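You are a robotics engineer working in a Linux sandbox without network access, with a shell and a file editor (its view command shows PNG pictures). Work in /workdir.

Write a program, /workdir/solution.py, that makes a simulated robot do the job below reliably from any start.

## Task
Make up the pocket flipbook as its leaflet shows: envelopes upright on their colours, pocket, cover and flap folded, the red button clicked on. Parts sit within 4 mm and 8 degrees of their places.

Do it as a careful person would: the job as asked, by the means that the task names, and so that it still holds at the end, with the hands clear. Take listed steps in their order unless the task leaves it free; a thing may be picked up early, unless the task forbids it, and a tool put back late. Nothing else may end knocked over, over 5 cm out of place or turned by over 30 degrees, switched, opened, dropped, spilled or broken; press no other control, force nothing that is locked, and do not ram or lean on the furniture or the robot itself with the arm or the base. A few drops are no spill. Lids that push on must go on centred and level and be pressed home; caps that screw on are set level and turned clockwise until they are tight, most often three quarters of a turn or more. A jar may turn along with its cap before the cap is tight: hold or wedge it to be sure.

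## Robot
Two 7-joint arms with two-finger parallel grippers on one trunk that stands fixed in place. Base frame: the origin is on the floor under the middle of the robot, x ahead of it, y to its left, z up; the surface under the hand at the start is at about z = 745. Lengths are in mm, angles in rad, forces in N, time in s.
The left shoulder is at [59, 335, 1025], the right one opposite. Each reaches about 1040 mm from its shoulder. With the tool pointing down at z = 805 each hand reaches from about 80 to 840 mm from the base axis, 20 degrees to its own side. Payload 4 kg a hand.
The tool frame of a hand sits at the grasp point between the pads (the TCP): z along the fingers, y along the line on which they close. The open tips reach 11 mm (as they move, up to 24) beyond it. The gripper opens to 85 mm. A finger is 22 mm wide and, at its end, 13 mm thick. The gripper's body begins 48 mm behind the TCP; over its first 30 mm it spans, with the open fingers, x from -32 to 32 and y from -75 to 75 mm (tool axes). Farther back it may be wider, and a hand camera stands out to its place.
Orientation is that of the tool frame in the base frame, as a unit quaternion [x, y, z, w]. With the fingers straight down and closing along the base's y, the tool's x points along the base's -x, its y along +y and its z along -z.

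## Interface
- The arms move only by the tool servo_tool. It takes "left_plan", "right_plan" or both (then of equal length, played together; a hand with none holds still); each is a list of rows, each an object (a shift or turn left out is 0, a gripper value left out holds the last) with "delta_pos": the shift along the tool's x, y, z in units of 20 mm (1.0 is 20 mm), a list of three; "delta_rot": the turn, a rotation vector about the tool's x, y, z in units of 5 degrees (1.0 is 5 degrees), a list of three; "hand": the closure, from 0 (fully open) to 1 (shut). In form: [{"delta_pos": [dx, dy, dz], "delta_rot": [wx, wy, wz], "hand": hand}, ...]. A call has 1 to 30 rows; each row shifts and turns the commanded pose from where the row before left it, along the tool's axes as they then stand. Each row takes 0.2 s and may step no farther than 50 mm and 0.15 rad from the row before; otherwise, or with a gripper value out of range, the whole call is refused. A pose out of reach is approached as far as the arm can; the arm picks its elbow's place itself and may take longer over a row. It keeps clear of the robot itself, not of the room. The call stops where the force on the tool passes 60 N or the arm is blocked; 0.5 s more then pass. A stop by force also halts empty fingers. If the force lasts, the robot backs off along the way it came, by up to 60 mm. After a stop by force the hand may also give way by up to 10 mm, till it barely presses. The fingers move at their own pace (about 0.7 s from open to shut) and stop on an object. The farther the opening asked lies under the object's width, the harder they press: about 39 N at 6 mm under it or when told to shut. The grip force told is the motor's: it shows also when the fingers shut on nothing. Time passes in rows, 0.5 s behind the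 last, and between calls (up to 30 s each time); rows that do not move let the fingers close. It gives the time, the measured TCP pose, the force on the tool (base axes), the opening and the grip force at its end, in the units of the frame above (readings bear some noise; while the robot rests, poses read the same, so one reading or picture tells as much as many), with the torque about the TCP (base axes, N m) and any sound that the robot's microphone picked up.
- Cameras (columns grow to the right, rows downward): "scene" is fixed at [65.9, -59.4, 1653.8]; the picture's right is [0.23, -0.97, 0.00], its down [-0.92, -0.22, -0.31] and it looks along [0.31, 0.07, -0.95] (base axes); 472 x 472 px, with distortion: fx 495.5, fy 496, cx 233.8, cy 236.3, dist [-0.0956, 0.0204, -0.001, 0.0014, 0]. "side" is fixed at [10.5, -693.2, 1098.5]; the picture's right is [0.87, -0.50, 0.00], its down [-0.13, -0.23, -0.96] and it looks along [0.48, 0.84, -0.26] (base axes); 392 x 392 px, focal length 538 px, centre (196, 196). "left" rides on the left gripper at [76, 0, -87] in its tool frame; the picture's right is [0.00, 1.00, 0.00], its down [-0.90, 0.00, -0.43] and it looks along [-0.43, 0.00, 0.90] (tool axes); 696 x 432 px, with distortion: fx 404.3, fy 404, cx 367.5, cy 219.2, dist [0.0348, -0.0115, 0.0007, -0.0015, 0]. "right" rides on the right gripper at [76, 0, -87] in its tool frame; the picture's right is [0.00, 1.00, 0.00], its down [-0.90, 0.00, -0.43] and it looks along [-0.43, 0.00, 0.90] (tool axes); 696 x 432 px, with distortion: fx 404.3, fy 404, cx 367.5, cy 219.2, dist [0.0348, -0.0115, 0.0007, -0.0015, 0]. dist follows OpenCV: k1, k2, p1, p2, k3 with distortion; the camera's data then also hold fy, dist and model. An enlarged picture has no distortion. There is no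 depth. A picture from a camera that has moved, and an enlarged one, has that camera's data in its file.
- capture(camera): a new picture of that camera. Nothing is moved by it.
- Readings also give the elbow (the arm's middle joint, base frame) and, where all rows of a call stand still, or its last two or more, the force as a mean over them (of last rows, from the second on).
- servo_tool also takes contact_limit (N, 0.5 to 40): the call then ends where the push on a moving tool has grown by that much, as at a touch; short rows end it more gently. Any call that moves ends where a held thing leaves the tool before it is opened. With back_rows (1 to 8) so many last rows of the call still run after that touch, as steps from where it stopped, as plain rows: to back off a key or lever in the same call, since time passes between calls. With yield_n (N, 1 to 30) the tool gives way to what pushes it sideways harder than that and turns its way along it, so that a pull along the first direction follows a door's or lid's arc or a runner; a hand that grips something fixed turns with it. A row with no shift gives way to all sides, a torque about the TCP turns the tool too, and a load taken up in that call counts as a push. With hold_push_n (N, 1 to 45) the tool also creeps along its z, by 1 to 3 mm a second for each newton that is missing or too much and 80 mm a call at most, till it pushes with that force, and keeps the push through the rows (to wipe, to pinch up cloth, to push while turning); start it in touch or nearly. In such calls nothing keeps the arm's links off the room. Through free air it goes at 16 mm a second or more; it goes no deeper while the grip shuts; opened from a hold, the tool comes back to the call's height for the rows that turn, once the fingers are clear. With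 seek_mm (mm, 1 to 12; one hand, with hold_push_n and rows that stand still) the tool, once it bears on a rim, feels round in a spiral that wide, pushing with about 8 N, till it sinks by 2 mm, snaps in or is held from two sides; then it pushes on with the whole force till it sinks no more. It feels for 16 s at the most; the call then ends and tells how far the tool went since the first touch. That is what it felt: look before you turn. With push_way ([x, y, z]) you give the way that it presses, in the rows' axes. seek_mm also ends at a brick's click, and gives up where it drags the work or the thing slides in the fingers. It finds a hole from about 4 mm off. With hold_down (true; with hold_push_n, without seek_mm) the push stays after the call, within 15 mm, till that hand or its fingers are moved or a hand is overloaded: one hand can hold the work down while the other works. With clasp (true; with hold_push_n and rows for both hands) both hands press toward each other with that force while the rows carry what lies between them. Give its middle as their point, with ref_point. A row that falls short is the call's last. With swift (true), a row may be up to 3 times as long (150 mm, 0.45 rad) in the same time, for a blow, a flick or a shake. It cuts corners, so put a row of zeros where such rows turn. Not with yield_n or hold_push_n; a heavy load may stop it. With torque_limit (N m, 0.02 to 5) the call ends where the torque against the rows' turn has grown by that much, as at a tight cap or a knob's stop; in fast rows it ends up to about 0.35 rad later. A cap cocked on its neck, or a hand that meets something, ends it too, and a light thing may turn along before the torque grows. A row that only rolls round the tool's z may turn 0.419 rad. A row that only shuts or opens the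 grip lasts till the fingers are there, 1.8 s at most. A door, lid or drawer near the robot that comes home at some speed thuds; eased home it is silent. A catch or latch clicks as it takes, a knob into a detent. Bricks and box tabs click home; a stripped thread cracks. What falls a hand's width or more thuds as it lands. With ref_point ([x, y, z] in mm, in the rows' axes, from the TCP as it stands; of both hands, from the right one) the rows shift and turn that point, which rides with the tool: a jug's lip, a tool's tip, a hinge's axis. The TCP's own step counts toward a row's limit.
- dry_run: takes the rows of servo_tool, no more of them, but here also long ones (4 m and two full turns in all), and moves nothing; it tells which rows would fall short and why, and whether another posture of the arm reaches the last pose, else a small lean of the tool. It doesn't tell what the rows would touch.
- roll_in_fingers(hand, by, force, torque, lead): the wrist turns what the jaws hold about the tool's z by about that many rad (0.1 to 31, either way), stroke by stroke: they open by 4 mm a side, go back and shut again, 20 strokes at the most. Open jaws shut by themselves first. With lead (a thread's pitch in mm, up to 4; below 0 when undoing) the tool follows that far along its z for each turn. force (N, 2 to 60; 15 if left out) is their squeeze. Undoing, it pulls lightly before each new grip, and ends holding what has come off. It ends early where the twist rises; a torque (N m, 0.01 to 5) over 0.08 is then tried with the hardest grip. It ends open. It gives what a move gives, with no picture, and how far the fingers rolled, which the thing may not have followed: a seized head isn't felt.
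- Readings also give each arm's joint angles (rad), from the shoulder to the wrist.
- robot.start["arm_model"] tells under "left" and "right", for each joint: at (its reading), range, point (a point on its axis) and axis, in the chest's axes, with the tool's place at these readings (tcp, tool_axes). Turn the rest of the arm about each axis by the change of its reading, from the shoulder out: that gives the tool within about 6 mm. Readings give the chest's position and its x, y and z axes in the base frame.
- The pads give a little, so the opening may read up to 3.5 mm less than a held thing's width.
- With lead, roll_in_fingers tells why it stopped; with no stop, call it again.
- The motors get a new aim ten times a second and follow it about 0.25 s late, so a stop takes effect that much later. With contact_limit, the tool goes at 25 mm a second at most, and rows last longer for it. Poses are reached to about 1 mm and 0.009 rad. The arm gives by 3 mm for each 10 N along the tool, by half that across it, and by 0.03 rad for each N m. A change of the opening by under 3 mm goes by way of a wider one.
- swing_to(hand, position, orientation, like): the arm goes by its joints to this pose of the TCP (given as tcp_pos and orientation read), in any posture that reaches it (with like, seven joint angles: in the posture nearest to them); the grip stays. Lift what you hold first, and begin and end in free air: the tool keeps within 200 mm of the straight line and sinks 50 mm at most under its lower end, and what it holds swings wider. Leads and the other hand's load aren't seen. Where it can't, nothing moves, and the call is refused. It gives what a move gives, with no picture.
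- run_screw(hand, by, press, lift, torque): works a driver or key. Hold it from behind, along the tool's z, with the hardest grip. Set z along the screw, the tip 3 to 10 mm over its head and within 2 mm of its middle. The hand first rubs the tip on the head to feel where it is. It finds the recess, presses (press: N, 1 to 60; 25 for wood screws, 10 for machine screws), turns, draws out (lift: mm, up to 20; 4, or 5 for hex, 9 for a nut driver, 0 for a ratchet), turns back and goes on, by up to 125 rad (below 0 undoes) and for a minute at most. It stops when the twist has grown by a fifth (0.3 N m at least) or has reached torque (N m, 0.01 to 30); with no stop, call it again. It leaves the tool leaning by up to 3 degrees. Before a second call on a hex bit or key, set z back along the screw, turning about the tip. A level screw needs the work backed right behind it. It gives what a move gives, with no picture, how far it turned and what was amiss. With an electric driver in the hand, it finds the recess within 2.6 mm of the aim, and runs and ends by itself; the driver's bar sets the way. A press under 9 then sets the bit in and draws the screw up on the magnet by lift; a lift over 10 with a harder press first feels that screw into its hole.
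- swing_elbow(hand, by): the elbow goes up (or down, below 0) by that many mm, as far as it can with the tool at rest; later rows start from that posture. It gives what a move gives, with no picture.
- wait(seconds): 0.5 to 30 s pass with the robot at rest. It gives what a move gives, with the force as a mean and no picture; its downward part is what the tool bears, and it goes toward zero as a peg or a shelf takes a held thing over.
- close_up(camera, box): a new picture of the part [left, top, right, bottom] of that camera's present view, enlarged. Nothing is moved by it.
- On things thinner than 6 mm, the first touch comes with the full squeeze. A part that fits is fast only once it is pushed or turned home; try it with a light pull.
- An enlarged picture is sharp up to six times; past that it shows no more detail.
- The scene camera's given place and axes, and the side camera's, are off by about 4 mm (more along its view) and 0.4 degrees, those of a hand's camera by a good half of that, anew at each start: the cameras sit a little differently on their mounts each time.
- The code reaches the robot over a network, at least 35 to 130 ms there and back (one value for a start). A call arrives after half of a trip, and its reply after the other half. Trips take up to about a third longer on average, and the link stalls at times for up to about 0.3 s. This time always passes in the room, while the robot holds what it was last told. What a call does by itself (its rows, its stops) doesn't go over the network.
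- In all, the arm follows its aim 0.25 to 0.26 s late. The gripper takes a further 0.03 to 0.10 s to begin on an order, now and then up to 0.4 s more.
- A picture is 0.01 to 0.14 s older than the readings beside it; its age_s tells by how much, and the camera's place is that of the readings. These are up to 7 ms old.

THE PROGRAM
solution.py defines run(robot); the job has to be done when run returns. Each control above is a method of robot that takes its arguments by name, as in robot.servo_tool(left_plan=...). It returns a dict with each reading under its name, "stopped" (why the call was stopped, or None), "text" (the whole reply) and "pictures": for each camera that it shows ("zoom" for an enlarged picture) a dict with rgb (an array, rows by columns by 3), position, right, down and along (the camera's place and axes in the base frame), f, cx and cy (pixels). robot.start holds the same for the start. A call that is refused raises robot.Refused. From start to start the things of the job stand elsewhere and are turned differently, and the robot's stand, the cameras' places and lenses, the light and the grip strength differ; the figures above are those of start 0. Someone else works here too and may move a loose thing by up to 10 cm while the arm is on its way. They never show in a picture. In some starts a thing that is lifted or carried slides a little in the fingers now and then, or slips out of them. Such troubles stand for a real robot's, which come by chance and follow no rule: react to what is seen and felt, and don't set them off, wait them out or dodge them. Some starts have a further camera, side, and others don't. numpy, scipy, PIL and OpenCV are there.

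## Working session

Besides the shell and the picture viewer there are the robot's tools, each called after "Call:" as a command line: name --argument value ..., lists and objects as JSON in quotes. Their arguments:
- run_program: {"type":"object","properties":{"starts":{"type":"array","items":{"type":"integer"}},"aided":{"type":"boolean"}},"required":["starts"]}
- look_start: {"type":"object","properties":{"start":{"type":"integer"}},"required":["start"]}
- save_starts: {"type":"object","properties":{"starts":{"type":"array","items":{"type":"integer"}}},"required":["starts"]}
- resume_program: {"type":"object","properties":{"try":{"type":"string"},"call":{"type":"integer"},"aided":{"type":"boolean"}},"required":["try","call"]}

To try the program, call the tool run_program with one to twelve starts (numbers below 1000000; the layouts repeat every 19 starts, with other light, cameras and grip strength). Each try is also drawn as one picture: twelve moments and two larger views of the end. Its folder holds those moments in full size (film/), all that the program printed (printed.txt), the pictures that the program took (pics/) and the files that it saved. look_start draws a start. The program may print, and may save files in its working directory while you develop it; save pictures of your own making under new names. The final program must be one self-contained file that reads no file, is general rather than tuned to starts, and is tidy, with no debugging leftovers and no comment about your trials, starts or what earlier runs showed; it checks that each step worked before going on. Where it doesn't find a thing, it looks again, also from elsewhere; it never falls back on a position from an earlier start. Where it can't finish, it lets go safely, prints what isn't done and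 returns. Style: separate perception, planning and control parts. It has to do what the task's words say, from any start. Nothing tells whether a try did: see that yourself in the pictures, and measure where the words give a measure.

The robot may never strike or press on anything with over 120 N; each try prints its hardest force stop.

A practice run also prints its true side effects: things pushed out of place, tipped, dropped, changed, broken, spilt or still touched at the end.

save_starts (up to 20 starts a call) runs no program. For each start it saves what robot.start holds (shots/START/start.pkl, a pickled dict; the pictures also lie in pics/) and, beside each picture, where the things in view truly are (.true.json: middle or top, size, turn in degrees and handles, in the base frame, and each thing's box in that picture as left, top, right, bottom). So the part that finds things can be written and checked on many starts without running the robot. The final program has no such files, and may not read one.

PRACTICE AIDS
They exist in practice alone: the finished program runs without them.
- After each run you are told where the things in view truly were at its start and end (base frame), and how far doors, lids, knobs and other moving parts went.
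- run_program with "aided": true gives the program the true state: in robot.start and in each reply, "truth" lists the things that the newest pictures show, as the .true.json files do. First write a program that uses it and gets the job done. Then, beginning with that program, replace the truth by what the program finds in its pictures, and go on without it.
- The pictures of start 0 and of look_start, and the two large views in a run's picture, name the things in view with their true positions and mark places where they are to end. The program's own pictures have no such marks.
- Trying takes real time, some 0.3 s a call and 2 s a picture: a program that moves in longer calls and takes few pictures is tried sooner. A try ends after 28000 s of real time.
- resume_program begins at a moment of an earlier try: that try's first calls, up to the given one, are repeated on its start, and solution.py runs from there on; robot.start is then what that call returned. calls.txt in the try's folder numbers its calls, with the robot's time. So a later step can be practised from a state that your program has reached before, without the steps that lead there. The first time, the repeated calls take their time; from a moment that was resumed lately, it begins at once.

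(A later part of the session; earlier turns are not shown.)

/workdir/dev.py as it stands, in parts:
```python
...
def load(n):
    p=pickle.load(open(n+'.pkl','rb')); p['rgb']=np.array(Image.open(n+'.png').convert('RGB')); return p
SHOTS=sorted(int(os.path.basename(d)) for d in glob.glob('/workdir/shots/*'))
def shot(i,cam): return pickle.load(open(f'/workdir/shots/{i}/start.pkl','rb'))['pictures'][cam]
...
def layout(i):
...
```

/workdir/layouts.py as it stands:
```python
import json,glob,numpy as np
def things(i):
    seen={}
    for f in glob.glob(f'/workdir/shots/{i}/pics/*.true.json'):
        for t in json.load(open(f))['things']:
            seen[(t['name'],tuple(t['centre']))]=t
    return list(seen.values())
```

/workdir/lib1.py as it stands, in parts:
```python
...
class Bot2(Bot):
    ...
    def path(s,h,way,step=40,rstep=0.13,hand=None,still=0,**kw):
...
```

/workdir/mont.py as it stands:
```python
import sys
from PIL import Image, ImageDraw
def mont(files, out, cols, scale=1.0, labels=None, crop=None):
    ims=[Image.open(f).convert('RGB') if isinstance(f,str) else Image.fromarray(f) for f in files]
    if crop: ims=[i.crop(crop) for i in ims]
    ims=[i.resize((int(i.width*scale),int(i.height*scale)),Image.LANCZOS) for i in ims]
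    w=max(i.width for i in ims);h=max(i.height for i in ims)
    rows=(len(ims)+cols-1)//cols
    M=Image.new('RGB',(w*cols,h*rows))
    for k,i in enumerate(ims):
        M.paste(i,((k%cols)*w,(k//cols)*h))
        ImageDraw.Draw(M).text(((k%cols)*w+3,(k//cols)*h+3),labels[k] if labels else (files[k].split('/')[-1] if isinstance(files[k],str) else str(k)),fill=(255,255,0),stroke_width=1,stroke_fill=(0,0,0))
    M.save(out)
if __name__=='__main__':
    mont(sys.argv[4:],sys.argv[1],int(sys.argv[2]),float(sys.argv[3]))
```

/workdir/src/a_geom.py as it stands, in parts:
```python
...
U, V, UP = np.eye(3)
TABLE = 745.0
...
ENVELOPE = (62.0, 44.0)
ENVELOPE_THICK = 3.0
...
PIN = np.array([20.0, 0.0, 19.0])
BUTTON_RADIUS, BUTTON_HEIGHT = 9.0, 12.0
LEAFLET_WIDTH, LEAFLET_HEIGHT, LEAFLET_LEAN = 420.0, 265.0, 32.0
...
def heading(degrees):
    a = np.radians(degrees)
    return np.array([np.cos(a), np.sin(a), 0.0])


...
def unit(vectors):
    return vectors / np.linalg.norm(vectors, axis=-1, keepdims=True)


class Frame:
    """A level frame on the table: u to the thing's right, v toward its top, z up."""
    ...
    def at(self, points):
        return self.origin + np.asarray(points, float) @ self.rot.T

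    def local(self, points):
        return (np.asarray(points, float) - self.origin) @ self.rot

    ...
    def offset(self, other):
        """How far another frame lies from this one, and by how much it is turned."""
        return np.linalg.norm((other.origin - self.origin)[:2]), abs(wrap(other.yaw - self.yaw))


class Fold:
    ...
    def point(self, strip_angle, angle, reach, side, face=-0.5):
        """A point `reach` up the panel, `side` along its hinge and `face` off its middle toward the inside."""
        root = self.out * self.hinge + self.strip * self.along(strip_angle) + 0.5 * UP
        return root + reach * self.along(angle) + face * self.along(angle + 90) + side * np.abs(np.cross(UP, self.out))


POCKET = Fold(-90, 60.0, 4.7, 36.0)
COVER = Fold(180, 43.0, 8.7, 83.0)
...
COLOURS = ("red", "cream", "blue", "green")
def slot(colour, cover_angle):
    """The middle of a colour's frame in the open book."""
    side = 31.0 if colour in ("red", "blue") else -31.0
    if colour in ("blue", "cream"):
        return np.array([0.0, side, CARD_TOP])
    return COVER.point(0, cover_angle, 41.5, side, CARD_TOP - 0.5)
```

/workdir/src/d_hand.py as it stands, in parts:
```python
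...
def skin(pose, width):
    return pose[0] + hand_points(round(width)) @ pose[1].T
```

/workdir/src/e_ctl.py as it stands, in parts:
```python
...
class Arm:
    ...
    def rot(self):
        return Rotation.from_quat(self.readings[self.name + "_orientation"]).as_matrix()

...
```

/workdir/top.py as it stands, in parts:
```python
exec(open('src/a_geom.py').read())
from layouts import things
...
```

View /workdir/view/a.png

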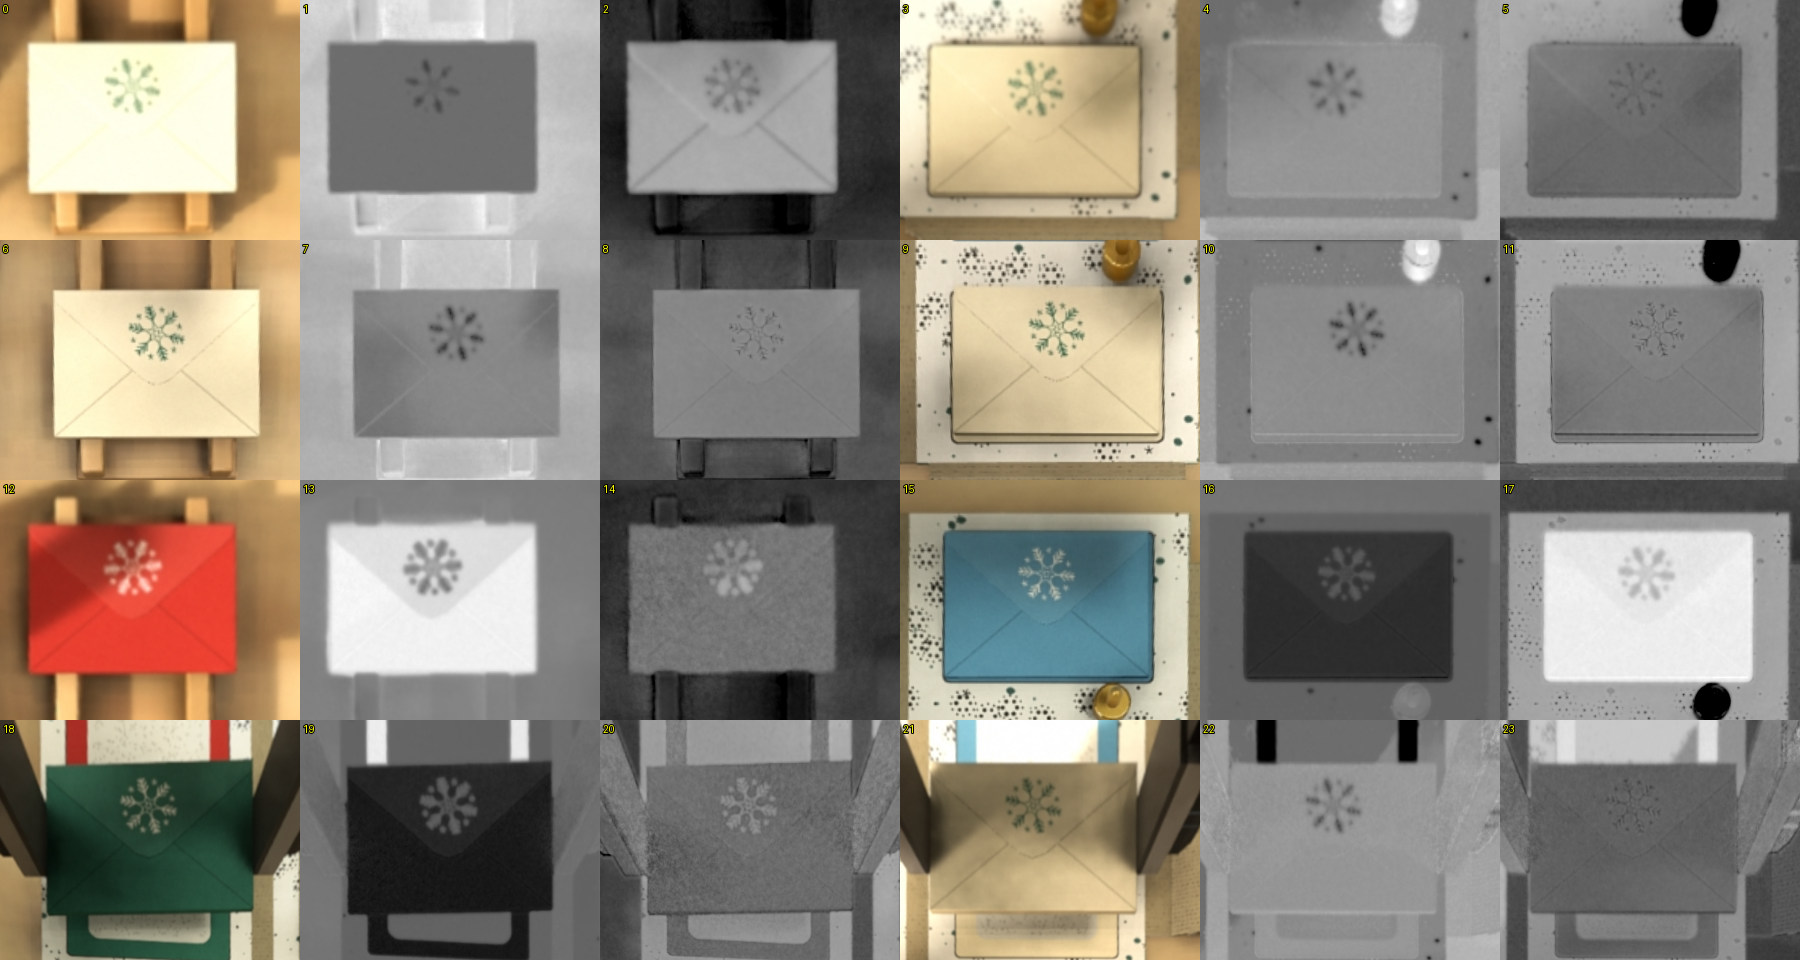

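```bash
cd /workdir; cat > src/b_view.py <<'E'


# ======================================================================== perception

class View:
    """A picture with its camera's place and lens."""

    def __init__(self, picture, correction=np.zeros(3)):
        self.rgb = np.asarray(picture["rgb"], np.float32)
        self.axes = np.column_stack([picture["right"], picture["down"], picture["along"]])
        self.position = np.array(picture["position"], float) + self.axes @ correction
        self.focal = np.array([picture["f"], picture.get("fy", picture["f"])])
        self.centre = np.array([picture["cx"], picture["cy"]])
        self.dist = picture.get("dist", (0, 0, 0, 0, 0))
        self.size = np.array(self.rgb.shape[1::-1])
        self.free = np.ones(self.rgb.shape[:2], np.float32)

    def project(self, points):
        """Pixels (counted from the picture's corner) of points in the base frame."""
        seen = (points - self.position) @ self.axes
        x, y = (np.clip(seen[..., k] / np.maximum(seen[..., 2], 1.0), -1.3, 1.3) for k in (0, 1))
        k1, k2, p1, p2, k3 = self.dist
        r2 = x * x + y * y
        gain = 1 + r2 * (k1 + r2 * (k2 + r2 * k3))
        return self.centre + self.focal * np.stack([x * gain + 2 * p1 * x * y + p2 * (r2 + 2 * x * x),
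                                                    y * gain + p1 * (r2 + 2 * y * y) + 2 * p2 * x * y], -1)

    def scale(self, points):
        """Pixels per mm at these points."""
        return self.focal[0] / np.maximum((points - self.position) @ self.axes[:, 2], 1.0)

    def hide(self, points, radius):
        """Mark what lies behind small balls at these points as not seen."""
        points = points[(points - self.position) @ self.axes[:, 2] > 30]
        for pixel, scale in zip(self.project(points), self.scale(points)):
            cv2.circle(self.free, (int(pixel[0]), int(pixel[1])), int(radius * scale) + 1, 0, -1)

    def sample(self, points, spacing=0.0):
        """The tones (see `tones`) at a grid of points that far apart, and where they can be seen."""
        grid = (self.project(points) - 0.5).astype(np.float32)
        blur = 0.4 * spacing * self.scale(points.mean((0, 1)))
        image = cv2.GaussianBlur(self.rgb, (0, 0), blur) if blur > 0.5 else self.rgb
        colours, free = (cv2.remap(i, grid, None, cv2.INTER_LINEAR) for i in (image, self.free))
        return tones(colours), free > 0.99


def tones(rgb):
    """Red against green, blue against green, and brightness, all on log scales: shade changes only the last."""
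    red, green, blue = np.moveaxis(np.log(rgb + 10), -1, 0)
    return red - green, blue - green, green


def ramp(value, low, high):
    return np.clip((value - low) / (high - low), 0, 1)


def box(u, v, width, depth):
    return lambda x, y: (np.abs(x - u) <= width / 2) & (np.abs(y - v) <= depth / 2)


def rim(u, v, width, depth, broad):
    """A band of this breadth round a box."""
    inner, outer = box(u, v, width, depth), box(u, v, width + 2 * broad, depth + 2 * broad)
    return lambda x, y: outer(x, y) & ~inner(x, y)


def ring(inner, outer):
    return lambda x, y: (np.hypot(x, y) >= inner) & (np.hypot(x, y) <= outer)


class Overhead:
    """A square of a level plane, redrawn from a view as seen from straight above."""

    def __init__(self, view, middle, height, span, cell):
        self.view, self.height, self.cell = view, height, cell
        ticks = np.arange(-span, span + cell / 2, cell)
        x, y = np.meshgrid(middle[0] + ticks, middle[1] + ticks, indexing="ij")
        self.points = np.stack([x, y, np.full_like(x, TABLE + height)], -1)
        (self.red, self.blue, self.light), self.seen = view.sample(self.points, cell)

    def tint(self, name):
        """How surely each cell shows this colour, from 0 to 1."""
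        red, blue = self.red, self.blue
        if name == "red":
            share = ramp(red, 0.45, 0.7)
        elif name == "blue":
            share = ramp(-red, 0.05, 0.2) * ramp(blue, -0.1, 0.0)
        elif name == "green":
            share = ramp(-red, 0.12, 0.3) * ramp(-blue, 0.02, 0.1)
        elif name == "dark":
            share = ramp(-self.light, -4.3, -3.9) * ramp(blue - red, -0.3, -0.15)
        else:
            wood = self.seen & (np.abs(red - 0.19) < 0.1) & (np.abs(blue + 0.36) < 0.12)
            level = np.median((blue - red)[wood]) if wood.any() else -0.52
            share = ramp(blue - red - level, 0.1, 0.22) * ramp(red, -0.2, -0.1) * ramp(self.light, 4.2, 4.6)
        return (share * self.seen).astype(np.float32)

    def match(self, pattern, size, yaws, allowed=True):
        """The frame in which a pattern of (colour, weight, shape) fits best, and its score: 1 for a perfect fit."""
        ticks = np.arange(-np.ceil(size / self.cell), np.ceil(size / self.cell) + 1) * self.cell
        x, y = np.meshgrid(ticks, ticks, indexing="ij")
        tints = {name: self.tint(name) for name, _, _ in pattern}
        best, best_score = None, -np.inf
        for yaw in yaws:
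            cos, sin, _ = heading(yaw)
            kernels = {name: np.zeros_like(x, np.float32) for name in tints}
            for name, weight, shape in pattern:
                inside = shape(x * cos + y * sin, y * cos - x * sin)
                kernels[name] += weight * inside / inside.sum()
            scores = sum(cv2.filter2D(tints[name], -1, kernels[name], borderType=cv2.BORDER_CONSTANT)
                         for name in tints)
            scores = np.where(allowed, cv2.GaussianBlur(scores, (0, 0), 0.7), -1)
            peak = np.unravel_index(scores.argmax(), scores.shape)
            if scores[peak] > best_score:
                best, best_score = Frame(*self.points[peak][:2], yaw), scores[peak]
        return best, float(best_score)

    def before(self, leaflet):
        """The cells that are not hidden by the leaflet, whose pictures look like the things."""
        if leaflet is None:
            return True
        eye, cells = leaflet.local(self.view.position), leaflet.local(self.points)
        face = heading(LEAFLET_LEAN) @ [V, -UP, U]
        share = (-eye @ face) / np.maximum((cells - eye) @ face, 1e-6)
        hit = eye + share[..., None] * (cells - eye)
        return ~((share < 1) & (np.abs(hit[..., 0]) < LEAFLET_WIDTH / 2 + 10) & (hit[..., 2] < LEAFLET_HEIGHT + 20))


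def book_pattern(bare):
    pattern = []
    for colour in ("red", "blue", "green"):
        u, v, _ = slot(colour, 5)
        pattern += [(colour, 1 / 3, rim(u, v, 51, 34, 6)), (colour, -1 / 3, rim(u, v, 71, 53, 6))]
        if bare:
            pattern.append((colour, -1 / 3, box(u, v, 40, 24)))
    return pattern


def envelope_pattern(colour):
    return [(colour, 1, box(0, 0, 59, 41)), (colour, -1, rim(0, 0, 66, 48, 7))]


BUTTON_PATTERN = [("red", 1, ring(0, 7.5)), ("red", -2, ring(15, 22))]
LEAFLET_PATTERN = [("pale", 1, box(0, 8, 410, 12)), ("pale", -1, box(0, -6, 410, 8)),
                   ("pale", -0.15, box(-230, 5, 20, 10)), ("pale", -0.15, box(230, 5, 20, 10))]
E
cat > t9.py <<'E'
exec(open('dev.py').read())
def survey(v,l,tag):
    t=time.time(); o=Overhead(v,(480,0),4,390,3); B,s=o.match(book_pattern(True),150,range(-160,-19,5))
    out=f'{tag} book {s:.2f} {l["book"].offset(B)[0]:.0f}/{l["book"].offset(B)[1]:.0f}'
    o=Overhead(v,B.at([0,170,0]),0,420,3); loc=B.local(o.points)
    Lf,s=o.match(LEAFLET_PATTERN,245,np.arange(-45,46,2.)+B.yaw,(np.abs(loc[...,0])<220)&(loc[...,1]>55)&(loc[...,1]<300))
    out+=f' leaf {s:.2f} '+(f'{np.round(l["leaflet"].local(Lf.origin)[:2])}/{l["leaflet"].offset(Lf)[1]:.0f}' if l['leaflet'] else f'?{np.round(Lf.origin[:2])} {Lf.yaw:.0f}')
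    o=Overhead(v,B.at([-20,0,0]),15,340,3)
    for c in COLOURS:
        E,s=o.match(envelope_pattern(c),55,range(-180,0,10),o.before(Lf)); d=l[c].offset(E)
        out+=f' {c} {s:.2f} {d[0]:.0f}/{d[1]:.0f}'+('!!' if d[0]>15 else '')
    o=Overhead(v,B.at([0,0,0]),7,340,2); E,s=o.match(BUTTON_PATTERN,22,[0],o.before(Lf)); d=l['button'].offset(E)[0]
    print(out,f'btn {s:.2f} {d:.0f}'+('!!' if d>15 else ''),f'{time.time()-t:.1f}s')
for i in SHOTS: survey(View(shot(i,'scene')),layout(i),i)
for i in (5,23,26):
    for n in('scene','out_left','out_right'): survey(View(load(f'runs/048_start{i}/{n}')),layout(i),f'{i}{n}')
E
python3 t9.py
```

```text
0 book 0.63 10/1 leaf 0.91 [-13.  -2.]/0 red 0.95 8/7 cream 0.94 9/7 blue 0.89 8/5 green 0.90 10/5 btn 0.95 8 2.2s
1 book 0.64 6/2 leaf 0.95 [ 2. -4.]/0 red 0.94 6/8 cream 0.96 4/8 blue 0.94 7/9 green 0.93 6/9 btn 0.80 5 2.2s
2 book 0.64 4/3 leaf 0.92 [6. 9.]/1 red 0.96 9/0 cream 0.94 12/0 blue 0.96 7/0 green 0.94 8/0 btn 0.83 8 2.8s
3 book 0.67 10/1 leaf 0.92 ?[583. -96.] -90 red 0.91 6/10 cream 0.86 7/10 blue 0.98 8/0 green 0.96 7/0 btn 0.85 11 2.4s
4 book 0.64 2/1 leaf 0.72 ?[ 727. -166.] -135 red 0.90 4/2 cream 0.91 4/2 blue 0.89 4/4 green 0.93 2/4 btn 0.56 2 2.3s
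5 book 0.61 9/1 leaf 0.95 [-2.  4.]/1 red 0.95 8/3 cream 0.97 7/3 blue 0.90 9/4 green 0.89 6/4 btn 0.94 8 2.5s
6 book 0.59 7/3 leaf 0.86 ?[616. 145.] -93 red 0.96 5/3 cream 0.96 4/3 blue 0.54 16/95!! green 0.96 5/5 btn 0.77 4 2.3s
7 book 0.60 7/0 leaf 0.94 [8. 0.]/0 red 0.90 11/3 cream 0.89 9/3 blue 0.91 9/1 green 0.90 7/1 btn 0.90 8 2.3s
8 book 0.64 12/0 leaf 0.94 [-11.  -3.]/0 red 0.91 10/3 cream 0.93 12/3 blue 0.96 10/1 green 0.96 9/1 btn 0.80 9 2.8s
9 book 0.70 4/1 leaf 0.72 ?[566. 108.] -85 red 0.93 5/9 cream 0.94 6/9 blue 0.54 7/16 green 0.90 4/6 btn 0.79 4 2.9s
10 book 0.69 6/3 leaf 0.94 ?[610.  25.] -95 red 0.89 6/3 cream 0.93 3/3 blue 0.98 4/4 green 0.98 5/4 btn 0.61 3 2.8s
11 book 0.58 15/3 leaf 0.91 [-1. -8.]/0 red 0.96 12/1 cream 0.98 11/1 blue 0.98 12/3 green 0.96 14/3 btn 0.83 9 2.4s
12 book 0.68 11/1 leaf 0.95 ?[619.  -1.] -99 red 0.95 10/3 cream 0.97 11/3 blue 0.78 14/5 green 0.91 9/5 btn 0.80 10 2.5s
13 book 0.64 12/1 leaf 0.89 [18. -6.]/1 red 0.97 11/1 cream 0.97 11/1 blue 0.92 11/4 green 0.92 11/4 btn 0.66 10 2.8s
14 book 0.71 9/1 leaf 0.43 [30.  8.]/0 red 0.74 12/6 cream 0.96 9/6 blue 0.93 9/4 green 0.91 5/4 btn 0.62 10 2.5s
15 book 0.61 6/3 leaf 0.94 ?[575. -66.] -91 red 0.95 2/3 cream 0.96 3/3 blue 0.96 5/7 green 0.95 4/7 btn 0.92 5 2.3s
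16 book 0.60 5/0 leaf 0.90 [5. 6.]/1 red 0.96 5/2 cream 0.98 6/2 blue 0.94 6/0 green 0.93 5/0 btn 0.79 4 2.6s
17 book 0.69 8/1 leaf 0.87 [-3.  7.]/0 red 0.90 8/0 cream 0.91 8/0 blue 0.93 7/5 green 0.92 9/5 btn 0.70 10 2.3s
18 book 0.59 3/1 leaf 0.94 [ 1. -1.]/0 red 0.91 4/1 cream 0.93 2/1 blue 0.92 5/1 green 0.89 4/1 btn 0.78 3 2.4s
19 book 0.73 2/1 leaf 0.93 [2. 4.]/0 red 0.93 3/7 cream 0.96 3/7 blue 0.98 1/5 green 0.95 1/5 btn 0.88 2 2.7s
38 book 0.73 1/1 leaf 0.92 [-1.  4.]/0 red 0.93 4/7 cream 0.95 2/7 blue 0.97 4/5 green 0.97 4/5 btn 0.94 3 2.2s
101 book 0.47 3/3 leaf 0.74 ?[622. 133.] -93 red 0.95 1/3 cream 0.96 3/3 blue 0.67 6/5 green 0.92 1/5 btn 0.96 1 2.2s
102 book 0.68 1/0 leaf 0.94 [-4.  0.]/0 red 0.90 6/3 cream 0.92 3/3 blue 0.93 2/1 green 0.91 4/1 btn 0.88 2 2.5s
103 book 0.67 13/0 leaf 0.94 [-8.  3.]/0 red 0.93 11/3 cream 0.93 11/3 blue 0.97 14/1 green 0.95 13/1 btn 0.79 12 2.2s
1004 book 0.70 7/0 leaf 0.93 [ 5. -3.]/1 red 0.95 9/2 cream 0.97 7/2 blue 0.91 5/0 green 0.92 6/0 btn 0.78 4 2.3s
1005 book 0.65 3/1 leaf 0.95 [6. 0.]/0 red 0.91 7/0 cream 0.94 6/0 blue 0.92 3/5 green 0.91 5/5 btn 0.69 5 2.7s
20006 book 0.62 7/1 leaf 0.93 [-5. -1.]/0 red 0.90 5/1 cream 0.87 7/1 blue 0.93 6/1 green 0.92 5/1 btn 0.67 5 2.2s
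5scene book 0.61 9/1 leaf 0.95 [-2.  4.]/1 red 0.95 8/3 cream 0.97 7/3 blue 0.90 9/4 green 0.88 6/4 btn 0.93 8 2.7s
5out_left book 0.57 5/1 leaf 0.94 [0. 0.]/1 red 0.93 5/3 cream 0.96 4/3 blue 0.50 24/74!! green 0.34 27/74!! btn 0.91 5 2.5s
5out_right book 0.59 4/4 leaf 0.83 [19.  3.]/0 red 0.23 181/93!! cream 0.63 516/93!! blue 0.92 2/4 green 0.89 1/4 btn 0.46 156!! 2.3s
23scene book 0.63 6/1 leaf 0.88 ?[ 676. -226.] -135 red 0.90 7/2 cream 0.89 5/2 blue 0.90 8/4 green 0.90 8/4 btn 0.59 8 2.8s
23out_left book 0.44 5/4 leaf 0.22 ?[ 598. -303.] -136 red 0.77 15/42 cream 0.88 2/2 blue 0.73 11/46 green 0.91 0/4 btn 0.85 2 2.4s
23out_right book 0.33 1/1 leaf 0.69 ?[ 691. -208.] -133 red 0.74 15/42!! cream 0.63 520/48!! blue 0.92 1/4 green 0.90 3/4 btn 0.82 1 2.9s
26scene book 0.65 6/0 leaf 0.94 [-0.  9.]/0 red 0.90 6/3 cream 0.92 5/3 blue 0.93 9/1 green 0.94 8/1 btn 0.74 9 2.6s
26out_left book 0.69 2/0 leaf 0.74 [2. 0.]/0 red 0.89 1/3 cream 0.93 1/3 blue 0.93 5/1 green 0.94 5/1 btn 0.96 8 2.1s
26out_right book 0.45 1/0 leaf 0.63 [8. 0.]/0 red 0.24 155/103!! cream 0.82 632/103!! blue 0.95 1/1 green 0.92 2/1 btn 0.95 2 2.5s
```

```bash
cd /workdir; cat > src/b_w_fit.py <<'E'


PALE_TONE = (-1, 1, 0.2)
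EDGE_TONES = {"red": (1, 0, 0), "blue": (-1, 1, 0), "green": (-1, 0, 0), "cream": PALE_TONE}


def edges(corners):
    """Points along the sides of a polygon that runs anticlockwise, and the level directions out of it."""
    points, outward = [], []
    for start, end in zip(corners, np.roll(corners, -1, 0)):
        share = np.linspace(0.08, 0.92, int(np.linalg.norm(end - start) / 3))[:, None]
        points.append(start + share * (end - start))
        outward.append(np.tile(unit(np.cross(end - start, UP)), (len(share), 1)))
    return np.vstack(points), np.vstack(outward)


def corners(width, depth):
    return np.array([[-1, -1, 0], [1, -1, 0], [1, 1, 0], [-1, 1, 0]]) * [width / 2, depth / 2, 0]


def silhouette(frame, outline, thick, eye):
    """The outline of a slab as an eye sees it: along the foot on the near side, along the top elsewhere."""
    points, outward = frame.at(outline[0]), outline[1] @ frame.rot.T
    facing = np.sum((eye - points) * outward, 1) > 0
    return points + thick * UP * ~facing[:, None], outward


def trace(view, points, outward, tone, reach):
    """Where, within `reach` of each point, the tone falls most steeply going outward; and if that is to be trusted."""
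    steps = np.arange(-reach - 1, reach + 1.01, 0.2)
    along = np.cross(UP, outward)
    lines = points[:, None] + steps[:, None] * outward[:, None]
    samples = [view.sample(lines + shift * along[:, None]) for shift in (-1, 0, 1)]
    level = np.mean([np.tensordot(tone, values, 1) for values, _ in samples], 0).astype(np.float32)
    fall = -np.gradient(cv2.GaussianBlur(level, (9, 1), 1.6), 0.2, axis=1)
    peak = 5 + fall[:, 5:-5].argmax(1)
    before, top, after = (fall[np.arange(len(peak)), peak + k] for k in (-1, 0, 1))
    found = steps[peak] + 0.1 * np.clip((after - before) / np.maximum(2 * top - before - after, 1e-6), -1, 1)
    seen = np.all([free for _, free in samples], (0, 2))
    return points + found[:, None] * outward, seen, seen & (top > 0.03)


def fit_outline(views, shape, tone, guess, spread):
    """Fit shape(values, view) -> (points, outward) to the edges in the views.

    `spread` tells how far each value may lie from its guess. Gives the values and the share of the outline that fits.
    """
    guess = values = np.array(guess, float)
    for reach in (5.0, 2.5, 1.2):
        targets, seen = [], 0
        for view in views:
            points, outward = shape(values, view)
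            found, visible, good = trace(view, points, outward, tone, reach)
            along = np.cross(UP, outward[good])
            pixels = view.project(found[good])
            across = unit(view.project(found[good] + along) - pixels)[:, ::-1] * [1, -1]
            targets.append((view, good, pixels, across / view.scale(found[good])[:, None]))
            seen += max(visible.sum(), 0.4 * len(points))

        def misfit(trial):
            return np.concatenate([np.sum((view.project(shape(trial, view)[0][good]) - pixels) * across, 1)
                                   for view, good, pixels, across in targets])

        values = least_squares(lambda trial: np.r_[misfit(trial), 0.3 * (trial - guess) / spread], values,
                               loss="soft_l1" if reach > 4 else "cauchy", f_scale=0.3, max_nfev=25).x
    return values, np.sum(np.abs(misfit(values)) < 0.6) / seen


BACK_OUTLINE = edges(corners(2 * COVER.hinge, 2 * POCKET.hinge))
COVER_OUTLINE = edges(corners(COVER.length, 2 * POCKET.hinge))
ENVELOPE_OUTLINE = edges(corners(*ENVELOPE))
ROUND = np.array([heading(a) for a in range(0, 360, 8)])


def open_book_shape(values, view):
    """The white back and cover of the open book at (x, y, yaw, cover's angle) and, if given, a camera's offset."""
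    book, angle = Frame(*values[:3]), values[3]
    reach, side, _ = ([COVER.length / 2, 0, 0] + COVER_OUTLINE[0] * [-1, 1, 1]).T
    cover = COVER.point(0, angle, reach[:, None], side[:, None], 0.5)
    points = book.at(np.vstack([BACK_OUTLINE[0] + UP, cover]))
    if len(values) > 4:
        points = points - view.axes @ values[4:]
    return points, np.vstack([BACK_OUTLINE[1], COVER_OUTLINE[1]]) @ book.rot.T


def envelope_shape(values, view):
    return silhouette(Frame(*values), ENVELOPE_OUTLINE, ENVELOPE_THICK, view.position)


def button_shape(values, view):
    frame = Frame(values[0], values[1], 0, values[2])
    return silhouette(frame, (BUTTON_RADIUS * ROUND, ROUND), BUTTON_HEIGHT - 1, view.position)


def find_snowflake(view, colour, middle, reach):
    """The middle of the snowflake on an envelope's top near a point, or None."""
    over = Overhead(view, middle, middle[2] - TABLE, reach + 16, 0.4)
    level = (over.red if colour in ("blue", "green") else -over.red).astype(np.float32)
    level = cv2.GaussianBlur(level, (0, 0), 0.8)
    strokes = cv2.morphologyEx(level, cv2.MORPH_TOPHAT, cv2.getStructuringElement(cv2.MORPH_ELLIPSE, (13, 13)))
    strokes = ramp(strokes, 0.02, 0.07 if colour == "cream" else 0.14) * over.seen
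    x, y = np.meshgrid(*[np.arange(-32, 33) * over.cell] * 2)
    flake, around = ring(3, 8.3)(x, y), ring(9.3, 12)(x, y)
    scores = cv2.filter2D(strokes.astype(np.float32), -1, flake / flake.sum() - around / around.sum())
    scores[np.linalg.norm(over.points - middle, axis=-1) > reach] = -1
    peak = np.unravel_index(scores.argmax(), scores.shape)
    return (over.points[peak], scores[peak])
E
cat > t9.py <<'E'
exec(open('dev.py').read())
def V_(f,corr=np.zeros(3)):
    p=load(f); v=View(p,corr)
    for h in('left','right'):
        rd=p['rd']; v.hide(skin((np.array(rd[h+'_tcp_pos']),Rotation.from_quat(rd[h+'_orientation']).as_matrix()),rd[h+'_gripper_width']),4)
    v.truth=p['truth']; return v
def fm(F): return f'({F.origin[0]:.1f},{F.origin[1]:.1f},{F.yaw:.1f})'
for st in(5,23,26):
    l=layout(st); d=f'runs/048_start{st}/'; B=l['book']; C={}
    for h in('left','right'):
        vs=[V_(d+f'book_{h}{k}') for k in(0,1)]; t=time.time()
        one=[fit_outline([v],open_book_shape,PALE_TONE,[*B.origin[:2],B.yaw,6],[20,20,20,3]) for v in vs]
        x,q=fit_outline(vs,open_book_shape,PALE_TONE,[*B.origin[:2],B.yaw,6,0,0,0],[20,20,20,3,4,4,4]); C[h]=x[4:]
        print(st,h,fm(B),x,round(q,2),[(o[0],round(o[1],2)) for o in one],f'{time.time()-t:.1f}s')
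        res=[]
        for v in vs:
            P,N=open_book_shape(x,v); F,s,g=trace(v,P,N,PALE_TONE,1.5); e=((F-P)*N).sum(1); e[~g]=np.nan
            cuts=np.cumsum([28,40,28,40,27,40,27]); res.append([np.nanmedian(k) if np.isfinite(k).any() else 9 for k in np.split(e,cuts)])
        print('    edges',*np.array(res))
    for n in COLOURS:
        h='left' if n in('red','cream') else 'right'
        if not os.path.exists(d+n+'_above.pkl'): continue
        E=l[n]; out=f'  {n} {fm(E)}'
        for k in('above','between'):
            v=V_(d+n+'_'+k,C[h]); x,q=fit_outline([v],envelope_shape,EDGE_TONES[n],[*E.origin[:2],E.yaw,10],[20,20,20,10]); F=Frame(*x)
            p,s=find_snowflake(v,n,F.at([0,9,3]),6); out+=f' {x} {q:.2f} flake {F.local(p)[:2]} {s:.2f}'
        v=V_(d+n+'_placed',C[h]); c=B.at(slot(n,4)+[0,9,3]); p,s=find_snowflake(v,n,c,10); print(out,'placed',(p-c)@B.rot,f'{s:.2f}')
    E=l['button']; v=V_(d+'button',C['left' if E.origin[1]>0 else 'right']); x,q=fit_outline([v],button_shape,EDGE_TONES['red'],[*E.origin[:2],0],[20,20,5]); print('  button',fm(E),x,q)
    P,N=button_shape(x,v); F,s,g=trace(v,P,N,(1,0,0),1.5); print(np.round(((F-P)*N).sum(1),1))
E
python3 t9.py
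```

```text
Traceback (most recent call last):
  File "/workdir/t9.py", line 11, in <module>
    vs=[V_(d+f'book_{h}{k}') for k in(0,1)]; t=time.time()
        ~~^^^^^^^^^^^^^^^^^^
  File "/workdir/t9.py", line 5, in V_
    rd=p['rd']; v.hide(skin((np.array(rd[h+'_tcp_pos']),Rotation.from_quat(rd[h+'_orientation']).as_matrix()),rd[h+'_gripper_width']),4)
                                      ~~^^^^^^^^^^^^^^
KeyError: 'left_tcp_pos'
```

```bash
cd /workdir; cat >> dev.py <<'E'
CAM=np.array([[0,1,0],[-.902,0,-.431],[-.431,0,.902]]).T
def V_(f,corr=np.zeros(3),w=None):
    p=load(f); v=View(p,corr); v.truth=p.get('truth')
    if 'hands' in p:
        for pose,wd in p['hands']: v.hide(skin(pose,wd),4)
    elif w is not None:
        R=v.axes@CAM.T; v.hide(skin((p['position']-R@[76,0,-87],R),w),4)
    return v
def fm(F): return f'({F.origin[0]:.1f},{F.origin[1]:.1f},{F.yaw:.1f})'
E
python3 - <<'E'
s=open('t9.py').read()
s="exec(open('dev.py').read())\n"+s[s.index('for st in'):]
s=s.replace("book_{h}{k}')","book_{h}{k}',w=85)").replace("+k,C[h])","+k,C[h],74)").replace("_placed',C[h])","_placed',C[h],69)")
open('t9.py','w').write(s)
E
python3 t9.py
```

```text
5 left (381.0,-38.0,-96.0) [381.58 -37.26 -96.32   7.57  -4.29  -0.47   1.96] 1.0 [(array([386.06, -38.3 , -96.25,   9.89]), np.float64(0.82)), (array([381.58, -32.84, -96.58,  -6.97]), np.float64(0.59))] 0.7s
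    edges [-0.01 -0.06 -0.12  0.08 -0.02  0.13  0.08  9.  ] [-0.04  0.11 -0.01  0.28  0.09  0.06  0.1  -0.01]
5 right (381.0,-38.0,-96.0) [380.83 -38.41 -96.41   5.86   1.52   0.35   3.71] 1.0 [(array([383.07, -39.14, -96.35,   7.23]), np.float64(0.64)), (array([378.89, -39.44, -96.31,   8.79]), np.float64(0.69))] 0.7s
    edges [-0.09  0.   -0.11  0.12  0.02  0.11  0.05 -0.03] [0.01 0.01 0.03 0.11 0.09 0.08 0.25 0.  ]
  red (412.0,212.0,-87.0) [412.8  213.23 -86.55  12.12] 0.96 flake [0.4  8.98] 0.79 [413.84 212.8  -86.19  10.49] 0.91 flake [0. 9.] 0.79 placed [1.78 9.84 0.  ] 0.05
  cream (326.0,207.0,-87.0) [326.79 208.13 -86.79  13.3 ] 1.00 flake [-0.02  8.6 ] 0.17 [327.6  207.85 -86.64  11.33] 1.00 flake [-0.02  8.6 ] 0.30 placed [ 0. -0.  0.] 0.29
  blue (379.0,-182.0,-106.0) [ 379.01 -182.08 -106.19   11.89] 1.00 flake [0.11 8.62] 0.57 [ 378.99 -182.38 -106.29   10.7 ] 1.00 flake [0. 9.] 0.59 placed [ 1.28 -0.67  0.  ] 0.46
  green (297.0,-158.0,-106.0) [ 297.42 -158.98 -106.3     8.87] 1.00 flake [0. 9.] 0.72 [ 296.97 -159.08 -106.22    9.58] 1.00 flake [0. 9.] 0.72 placed [ 0.61 -1.95  0.  ] 0.69
  button (276.0,118.0,149.0) [280.38 118.94 -12.87] 1.0
[-0.1 -0.1 -0.1 -0.1 -0.1 -0.1 -0.1 -0.1 -0.1 -0.   0.   0.1  0.1  0.2  0.3  0.2  0.1  0.   0.   0.1  0.1  0.  -0.1 -0.1 -0.  -0.  -0.1 -0.1 -0.2 -0.4 -0.5 -0.3 -0.1
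  0.1  0.3  0.2  0.2  0.2  0.2  0.2  0.1  0.1  0.  -0.  -0.1]
23 left (521.0,-45.0,-111.0) [ 520.11  -45.12 -110.8     6.87    1.48   -0.04    0.91] 0.99 [(array([ 518.82,  -44.37, -110.81,    7.26]), np.float64(1.0)), (array([ 519.54,  -46.52, -110.73,    7.76]), np.float64(0.99))] 0.5s
    edges [-0.03  0.18 -0.02  0.05 -0.11 -0.03 -0.14  9.  ] [-0.03  0.03 -0.04 -0.03 -0.02 -0.01 -0.02  0.05]
23 right (521.0,-45.0,-111.0) [ 521.03  -45.44 -110.67    7.92    0.23   -0.78    1.87] 0.99 [(array([ 521.74,  -44.98, -110.58,    9.15]), np.float64(0.72)), (array([ 521.08,  -45.55, -110.63,    8.87]), np.float64(0.72))] 0.6s
    edges [-0.05  0.09 -0.06  0.17  0.06  0.13  0.08  0.23] [ 0.03 -0.03  0.19  0.27  0.02  0.04 -0.12 -0.41]
  cream (684.0,101.0,-132.0) [ 684.05  100.54 -131.86   11.05] 1.00 flake [0.27 8.7 ] 0.39 [ 683.96  100.47 -131.74   11.11] 0.84 flake [0. 9.] 0.44 placed [0.37 0.14 0.  ] 0.41
  blue (459.0,-194.0,-134.0) [ 459.82 -193.31 -134.11   10.75] 1.00 flake [0. 9.] 0.56 [ 459.82 -193.38 -134.03   10.61] 1.00 flake [0. 9.] 0.58 placed [-0.23 -0.52  0.  ] 0.57
  green (397.0,-133.0,-134.0) [ 398.87 -134.29 -134.04    8.04] 1.00 flake [0. 9.] 0.71 [ 398.63 -133.65 -134.      9.53] 1.00 flake [-0.28  9.29] 0.72 placed [-0.46 -1.03  0.  ] 0.74
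  button (407.0,-9.0,132.0) [412.73  -8.77 -14.34] 0.9777777777777777
[-0.1 -0.1 -0.  -0.  -0.  -0.   0.   0.   0.1  0.1  0.1  0.4  0.4 -0.3 -0.4 -1.5 -0.1 -0.  -0.  -0.   0.   0.   0.   0.   0.   0.  -0.  -0.   0.   0.  -1.5 -0.8 -0.6
  0.1  0.1  0.1  0.1  0.  -0.  -0.  -0.1 -0.  -0.  -0.  -0. ]
26 left (372.0,70.0,-110.0) [ 371.38   70.21 -110.27    7.29   -1.45    0.11   -0.62] 1.0 [(array([ 372.69,   69.65, -110.27,    6.24]), np.float64(0.99)), (array([ 371.8 ,   71.61, -110.29,    6.74]), np.float64(1.0))] 0.4s
    edges [-0.03  0.12 -0.03  0.13 -0.05  0.05 -0.06  9.  ] [-0.06  0.04 -0.05  0.09  0.04  0.07 -0.    0.02]
26 right (372.0,70.0,-110.0) [ 371.82   70.09 -110.2     1.72   -0.38   -0.01   -0.46] 0.99 [(array([ 371.45,   70.29, -110.22,    1.6 ]), np.float64(0.99)), (array([ 372.12,   70.43, -110.22,    1.17]), np.float64(0.99))] 0.4s
    edges [ 0.    0.07 -0.03  0.11 -0.08  0.11 -0.    0.14] [-0.06  0.08  0.01  0.07 -0.04 -0.04 -0.26 -0.06]
  red (348.0,257.0,-77.0) [348.37 256.97 -76.62  10.68] 1.00 flake [0. 9.] 0.78 [349.09 256.73 -76.71  10.41] 1.00 flake [0. 9.] 0.75 placed [-1.26 -0.03  0.  ] 0.78
  blue (378.0,-136.0,-111.0) [ 378.62 -135.02 -111.31   12.07] 1.00 flake [0. 9.] 0.56 [ 378.81 -135.38 -111.08   10.45] 1.00 flake [0. 9.] 0.56 placed [-0.85 -1.16  0.  ] 0.56
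  green (298.0,-104.0,-111.0) [ 299.44 -103.67 -111.39    9.57] 1.00 flake [0. 9.] 0.69 [ 299.61 -104.19 -111.05    9.87] 1.00 flake [0. 9.] 0.69 placed [-1.74 -1.06  0.  ] 0.69
  button (504.0,-165.0,-15.0) [ 508.   -164.1   -11.02] 1.0
[-0.1 -0.1 -0.  -0.  -0.  -0.  -0.   0.  -0.   0.   0.   0.1  0.1  0.1  0.   0.   0.   0.  -0.  -0.  -0.  -0.  -0.  -0.  -0.  -0.1 -0.1 -0.1  0.   0.1  0.   0.  -0.1
 -0.1  0.2  0.1  0.1  0.   0.   0.   0.   0.  -0.  -0.  -0.1]
```

```bash
cd /workdir; cat > t10.py <<'E'
exec(open('dev.py').read())
ims=[]
for st in(5,23,26):
    l=layout(st); d=f'runs/048_start{st}/'; B=l['book']; C={}
    for h in('left','right'):
        vs=[V_(d+f'book_{h}{k}',w=85) for k in(0,1)]
        x,q=fit_outline(vs,open_book_shape,PALE_TONE,[*B.origin[:2],B.yaw,6,0,0,0],[20,20,20,3,4,4,4]); C[h]=x[4:]
    for n in COLOURS:
        h='left' if n in('red','cream') else 'right'
        if not os.path.exists(d+n+'_above.pkl'): continue
        E=l[n]; out=f'  {n}'
        for k in('above','between'):
            v=V_(d+n+'_'+k,C[h],74); x,q=fit_outline([v],envelope_shape,EDGE_TONES[n],[*E.origin[:2],E.yaw,13],[20,20,20,.01]); F=Frame(*x)
            P,N=envelope_shape(x,v); G,s,g=trace(v,P,N,EDGE_TONES[n],1.5); e=((G-P)*N).sum(1); e[~g]=np.nan
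            out+=f' {E.local(F.origin)[:2]} {np.array([np.nanmedian(k) for k in np.split(e,[20,34,54])])}'
        print(out)
    E=l['button']; v=V_(d+'button',C['left' if E.origin[1]>0 else 'right'])
    sh=lambda x,v:silhouette(Frame(x[0],x[1],0),(x[2]*ROUND,ROUND),x[3],v.position)
    print(fm(E),fit_outline([v],sh,(1,0,0),[*E.origin[:2],9,11],[20,20,3,5]))
    c=v.project(E.at([0,0,6])).astype(int); ims.append(cv2.resize(v.rgb[max(0,c[1]-35):c[1]+35,c[0]-35:c[0]+35].astype(np.uint8),None,fx=5,fy=5,interpolation=cv2.INTER_CUBIC))
mont(ims,'view/a.png',3)
for n in('held','above','near'):
    v=V_('runs/044_start12/'+n); R=V_('runs/044_start12/abovefull').axes
    print(v.position,v.focal)
E
python3 t10.py 2>&1 | grep -v -i "warn\|return"; cat runs/044_start12/printed.txt | head -12
```

```text
  red [-1.22  0.52] [-0.23 -0.05 -0.31 -0.17] [-1.07  0.23] [-0.41  0.   -0.93 -0.05]
  cream [-1.09  0.98] [0.1  0.03 0.15 0.03] [-1.17  0.6 ] [-0.16 -0.05 -0.6  -0.76]
  blue [ 0.04 -0.43] [-0.1  -0.18 -0.14 -0.23] [ 1.01 -1.29] [-0.14 -1.2  -0.85 -0.01]
  green [ 0.11 -0.76] [-0.13 -0.07 -0.8  -1.4 ] [ 1.99 -1.55] [-0.08 -1.6  -1.58 -0.01]
(276.0,118.0,149.0) (array([277.11, 118.61,   8.65,   8.48]), np.float64(1.0))
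  cream [ 0.31 -0.35] [-0.2  -0.28 -0.52 -0.25] [-0.12 -1.32] [-0.68 -0.03 -0.22 -1.01]
  blue [-1.32 -0.76] [-0.19 -0.14 -0.36 -0.66] [-1.67 -1.2 ] [-0.13 -0.01 -0.93 -1.04]
  green [-1.1   0.68] [-0.1  -0.08 -1.16 -1.59] [-1.56 -0.38] [-0.16  0.01 -1.35 -1.6 ]
(407.0,-9.0,132.0) (array([407.05,  -8.79,   8.42,   9.81]), np.float64(0.9333333333333333))
  red [-0.1  -0.53] [-0.19 -0.15 -0.48 -0.62] [ 1.24 -0.57] [-0.19 -1.39 -0.93 -0.05]
  blue [-1.13 -0.16] [-0.02 -0.19 -0.09 -0.17] [-1.54 -0.91] [-0.12  0.   -0.99 -1.03]
  green [-1.28  0.04] [-0.13 -0.09 -0.7  -1.05] [-1.2  -0.33] [-0.23 -0.01 -1.13 -1.14]
(504.0,-165.0,-15.0) (array([ 503.7 , -164.19,    8.56,    9.96]), np.float64(1.0))
[370.5 150.3 875.7] [989.2 989.2]
[580.8 -56.2 876. ] [911.3 911.3]
[580.6 -57.6 860.5] [1196.9 1196.9]
17.4 21.9
[ 2.4  0.  28.6]
[{'name': 'closure button', 'centre': [338.0, 55.0, 790.0], 'size': [18.0, 18.0, 12.0], 'yaw': -123.0, 'tilt': 0, 'foot_top_z': [784.0, 796.0]}] [338.5  54.9 784. ]
swing left 30 0.45 [0.41, 1.15, -0.57, 0.7, 0.36, 1.59, -0.69]
near g46 p132 s99 c82 w96 f85 [-0.1  0.2] -109.0 0 FL [-1. -0. -0.] FR [0. 0. 7.]
[(array([20.2, -0.3, 29. ]), 0), (array([20.2, -0.3, 29. ]), 0)]
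True [19.7  0.  13.9]
  >>  stopped in row 11 (left hand): the force on the tool changed by as much as was asked; the commanded pose now lies on the row's line, as far along as the tool got []
touch g46 p132 s99 c82 w96 f85 [-0.1  0.2] -109.0 0 FL [0. 1. 1.] FR [ 0. -1.  8.]
6 [19.5  0.5 12.7]
  >>  None ['heard: snap']
press g46 p132 s98 c82 w96 f85 [-0.1  0.2] -109.0 0 FL [-2. -1.  5.] FR [1. 1. 8.]
```

View /workdir/view/a.png

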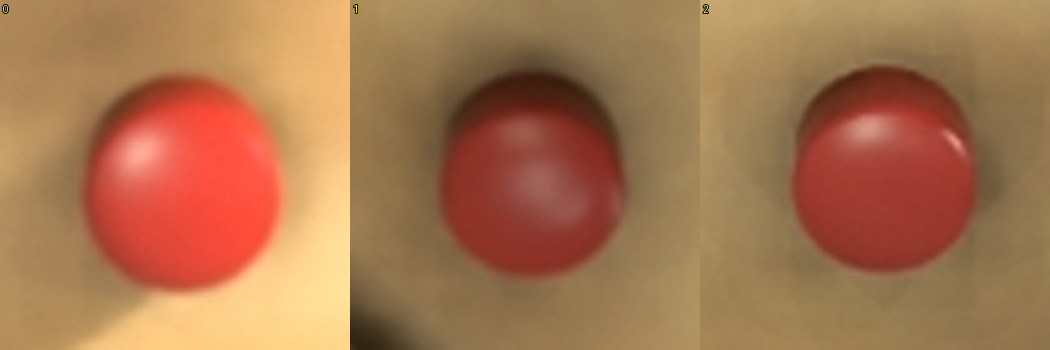

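```bash
cd /workdir; python3 - <<'E'
s=open('src/b_w_fit.py').read()
s=s.replace("BUTTON_HEIGHT - 1, view","BUTTON_SHOULDER, view")
s=s.replace("    return (over.points[peak], scores[peak])\n","    return over.points[peak] if scores[peak] > 0.1 else None\n")
s+='''

def find_pin(view, near, reach):
    """The tip of the brass pin near a point, or None. The view has to slant, so that the tip stands out."""
    over = Overhead(view, near, PIN[2], reach + 18, 0.15)
    brass = (cv2.GaussianBlur(over.blue, (0, 0), 1.0) < -0.58) & (over.red < 0.7) & over.seen
    brass = cv2.morphologyEx(brass.astype(np.uint8), cv2.MORPH_CLOSE, np.ones((7, 7)))
    count, labels, stats, _ = cv2.connectedComponentsWithStats(cv2.morphologyEx(brass, cv2.MORPH_OPEN, np.ones((3, 3))))
    away = unit((near - view.position) * [1, 1, 0])
    tips = []
    for label in range(1, count):
        if 25 < stats[label, cv2.CC_STAT_AREA] * over.cell ** 2 < 300:
            points = over.points[labels == label]
            ahead = points @ away
            tip = points[ahead > ahead.max() - 1.2].mean(0)
            tips.append(tip + away * (ahead.max() - tip @ away))
    tips = [tip for tip in tips if np.linalg.norm(tip - near) < reach]
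    return min(tips, key=lambda tip: np.linalg.norm(tip - near), default=None)
'''
open('src/b_w_fit.py','w').write(s)
s=open('src/a_geom.py').read()
s=s.replace("BUTTON_RADIUS, BUTTON_HEIGHT = 9.0, 12.0","BUTTON_RADIUS, BUTTON_SHOULDER, BUTTON_HEIGHT = 8.6, 9.7, 12.0")
open('src/a_geom.py','w').write(s)
E
cat > t10.py <<'E'
exec(open('dev.py').read())
ims=[]
def show(v,near,tip):
    o=Overhead(v,near,19,20,0.15); px=(v.project(o.points)-.5).astype(np.float32); im=cv2.remap(v.rgb,px,None,1).astype(np.uint8)
    if tip is not None: c=(tip-o.points[0,0])[:2]/.15; cv2.circle(im,(int(c[1]),int(c[0])),3,(255,0,255),-1)
    cv2.circle(im,(133,133),2,(0,255,255),-1); ims.append(im)
for st in(5,23,26):
    l=layout(st); d=f'runs/048_start{st}/'; B=l['book']; C={}
    for h in('left','right'):
        vs=[V_(d+f'book_{h}{k}',w=85) for k in(0,1)]
        x,q=fit_outline(vs,open_book_shape,PALE_TONE,[*B.origin[:2],B.yaw,6,0,0,0],[20,20,20,3,4,4,4]); C[h]=x[4:]; Bk=Frame(*x[:3])
        for f in([f'book_{h}0']+(['cream_placed','red_over'] if h=='left' else ['green_over','green_placed'])):
            if not os.path.exists(d+f+'.pkl'): continue
            v=V_(d+f,C[h]); tip=find_pin(v,Bk.at(PIN),10); show(v,Bk.at(PIN),tip); e=Bk.at(PIN)-v.position
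            print(st,f,'slant',round(np.degrees(np.arctan2(np.hypot(*e[:2]),-e[2]))),None if tip is None else Bk.local(tip)-PIN)
B=Frame(485.8,-32,-108.8)
for n in('above','abovefull'):
    v=V_('runs/044_start12/'+n); tip=find_pin(v,B.at(PIN),10); show(v,B.at(PIN),tip); print(B.local(tip))
    x,q=fit_outline([v],button_shape,(1,0,0),[*B.at(PIN)[:2],38],[20,20,1.5]); print(B.local([*x[:2],x[2]+745]),q)
    P,N=button_shape(x,v); F,s,g=trace(v,P,N,(1,0,0),1.5); print(np.round(((F-P)*N).sum(1),1))
mont(ims,'view/a.png',7)
E
python3 t10.py 2>&1
```

```text
5 book_left0 slant 32 [-2.01  0.04  0.  ]
5 cream_placed slant 37 [-0.78 -0.92  0.  ]
5 red_over slant 44 [-1.94  0.26  0.  ]
5 book_right0 slant 7 [-4.42 -0.45  0.  ]
5 green_over slant 53 [-2.43 -1.9   0.  ]
5 green_placed slant 47 [-2.28 -1.75  0.  ]
23 book_left0 slant 32 [-1.97  0.    0.  ]
23 cream_placed slant 36 [-1.12 -0.51  0.  ]
23 book_right0 slant 7 [-3.75 -1.45  0.  ]
23 green_over slant 52 [-3.34 -1.5   0.  ]
23 green_placed slant 47 [-2.85 -1.39  0.  ]
26 book_left0 slant 32 [-2.25  0.09  0.  ]
26 red_over slant 44 [-2.48 -0.27  0.  ]
26 book_right0 slant 8 [-4.09 -0.79  0.  ]
26 green_over slant 51 [-2.99  0.71  0.  ]
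26 green_placed slant 46 [-3.98 -0.74  0.  ]
[16.37 -1.36 19.  ]
[15.55  3.74 43.99] 0.9555555555555556
[ 0.1  0.   0.   0.   0.   0.   0.1  0.1 -0.  -1.6 -0.3 -0.4 -0.3 -0.2 -0.1 -0.   0.1  0.1  0.1  0.2  0.3  0.4  0.5  0.5  0.4  0.2  0.1 -0.1 -0.1 -0.2 -0.2 -0.2 -0.3
 -0.5 -0.8  0.1  0.   0.   0.1  0.1  0.1  0.1  0.1  0.1  0.1]
[16.42 -1.19 19.  ]
[16.03  2.27 42.75] 0.9111111111111111
[ 0.1  0.   0.   0.   0.   0.   0.   0.1 -0.1 -1.6 -1.6 -0.3 -0.2 -0.1 -0.1 -0.   0.1  0.2  0.2  0.2  0.3  0.3  1.1  1.1  0.8  0.2 -0.  -0.1 -0.2 -0.2 -0.2 -0.2 -0.3
 -0.3  0.4  0.4 -0.  -0.  -0.   0.   0.1  0.1  0.1  0.1  0.1]
```

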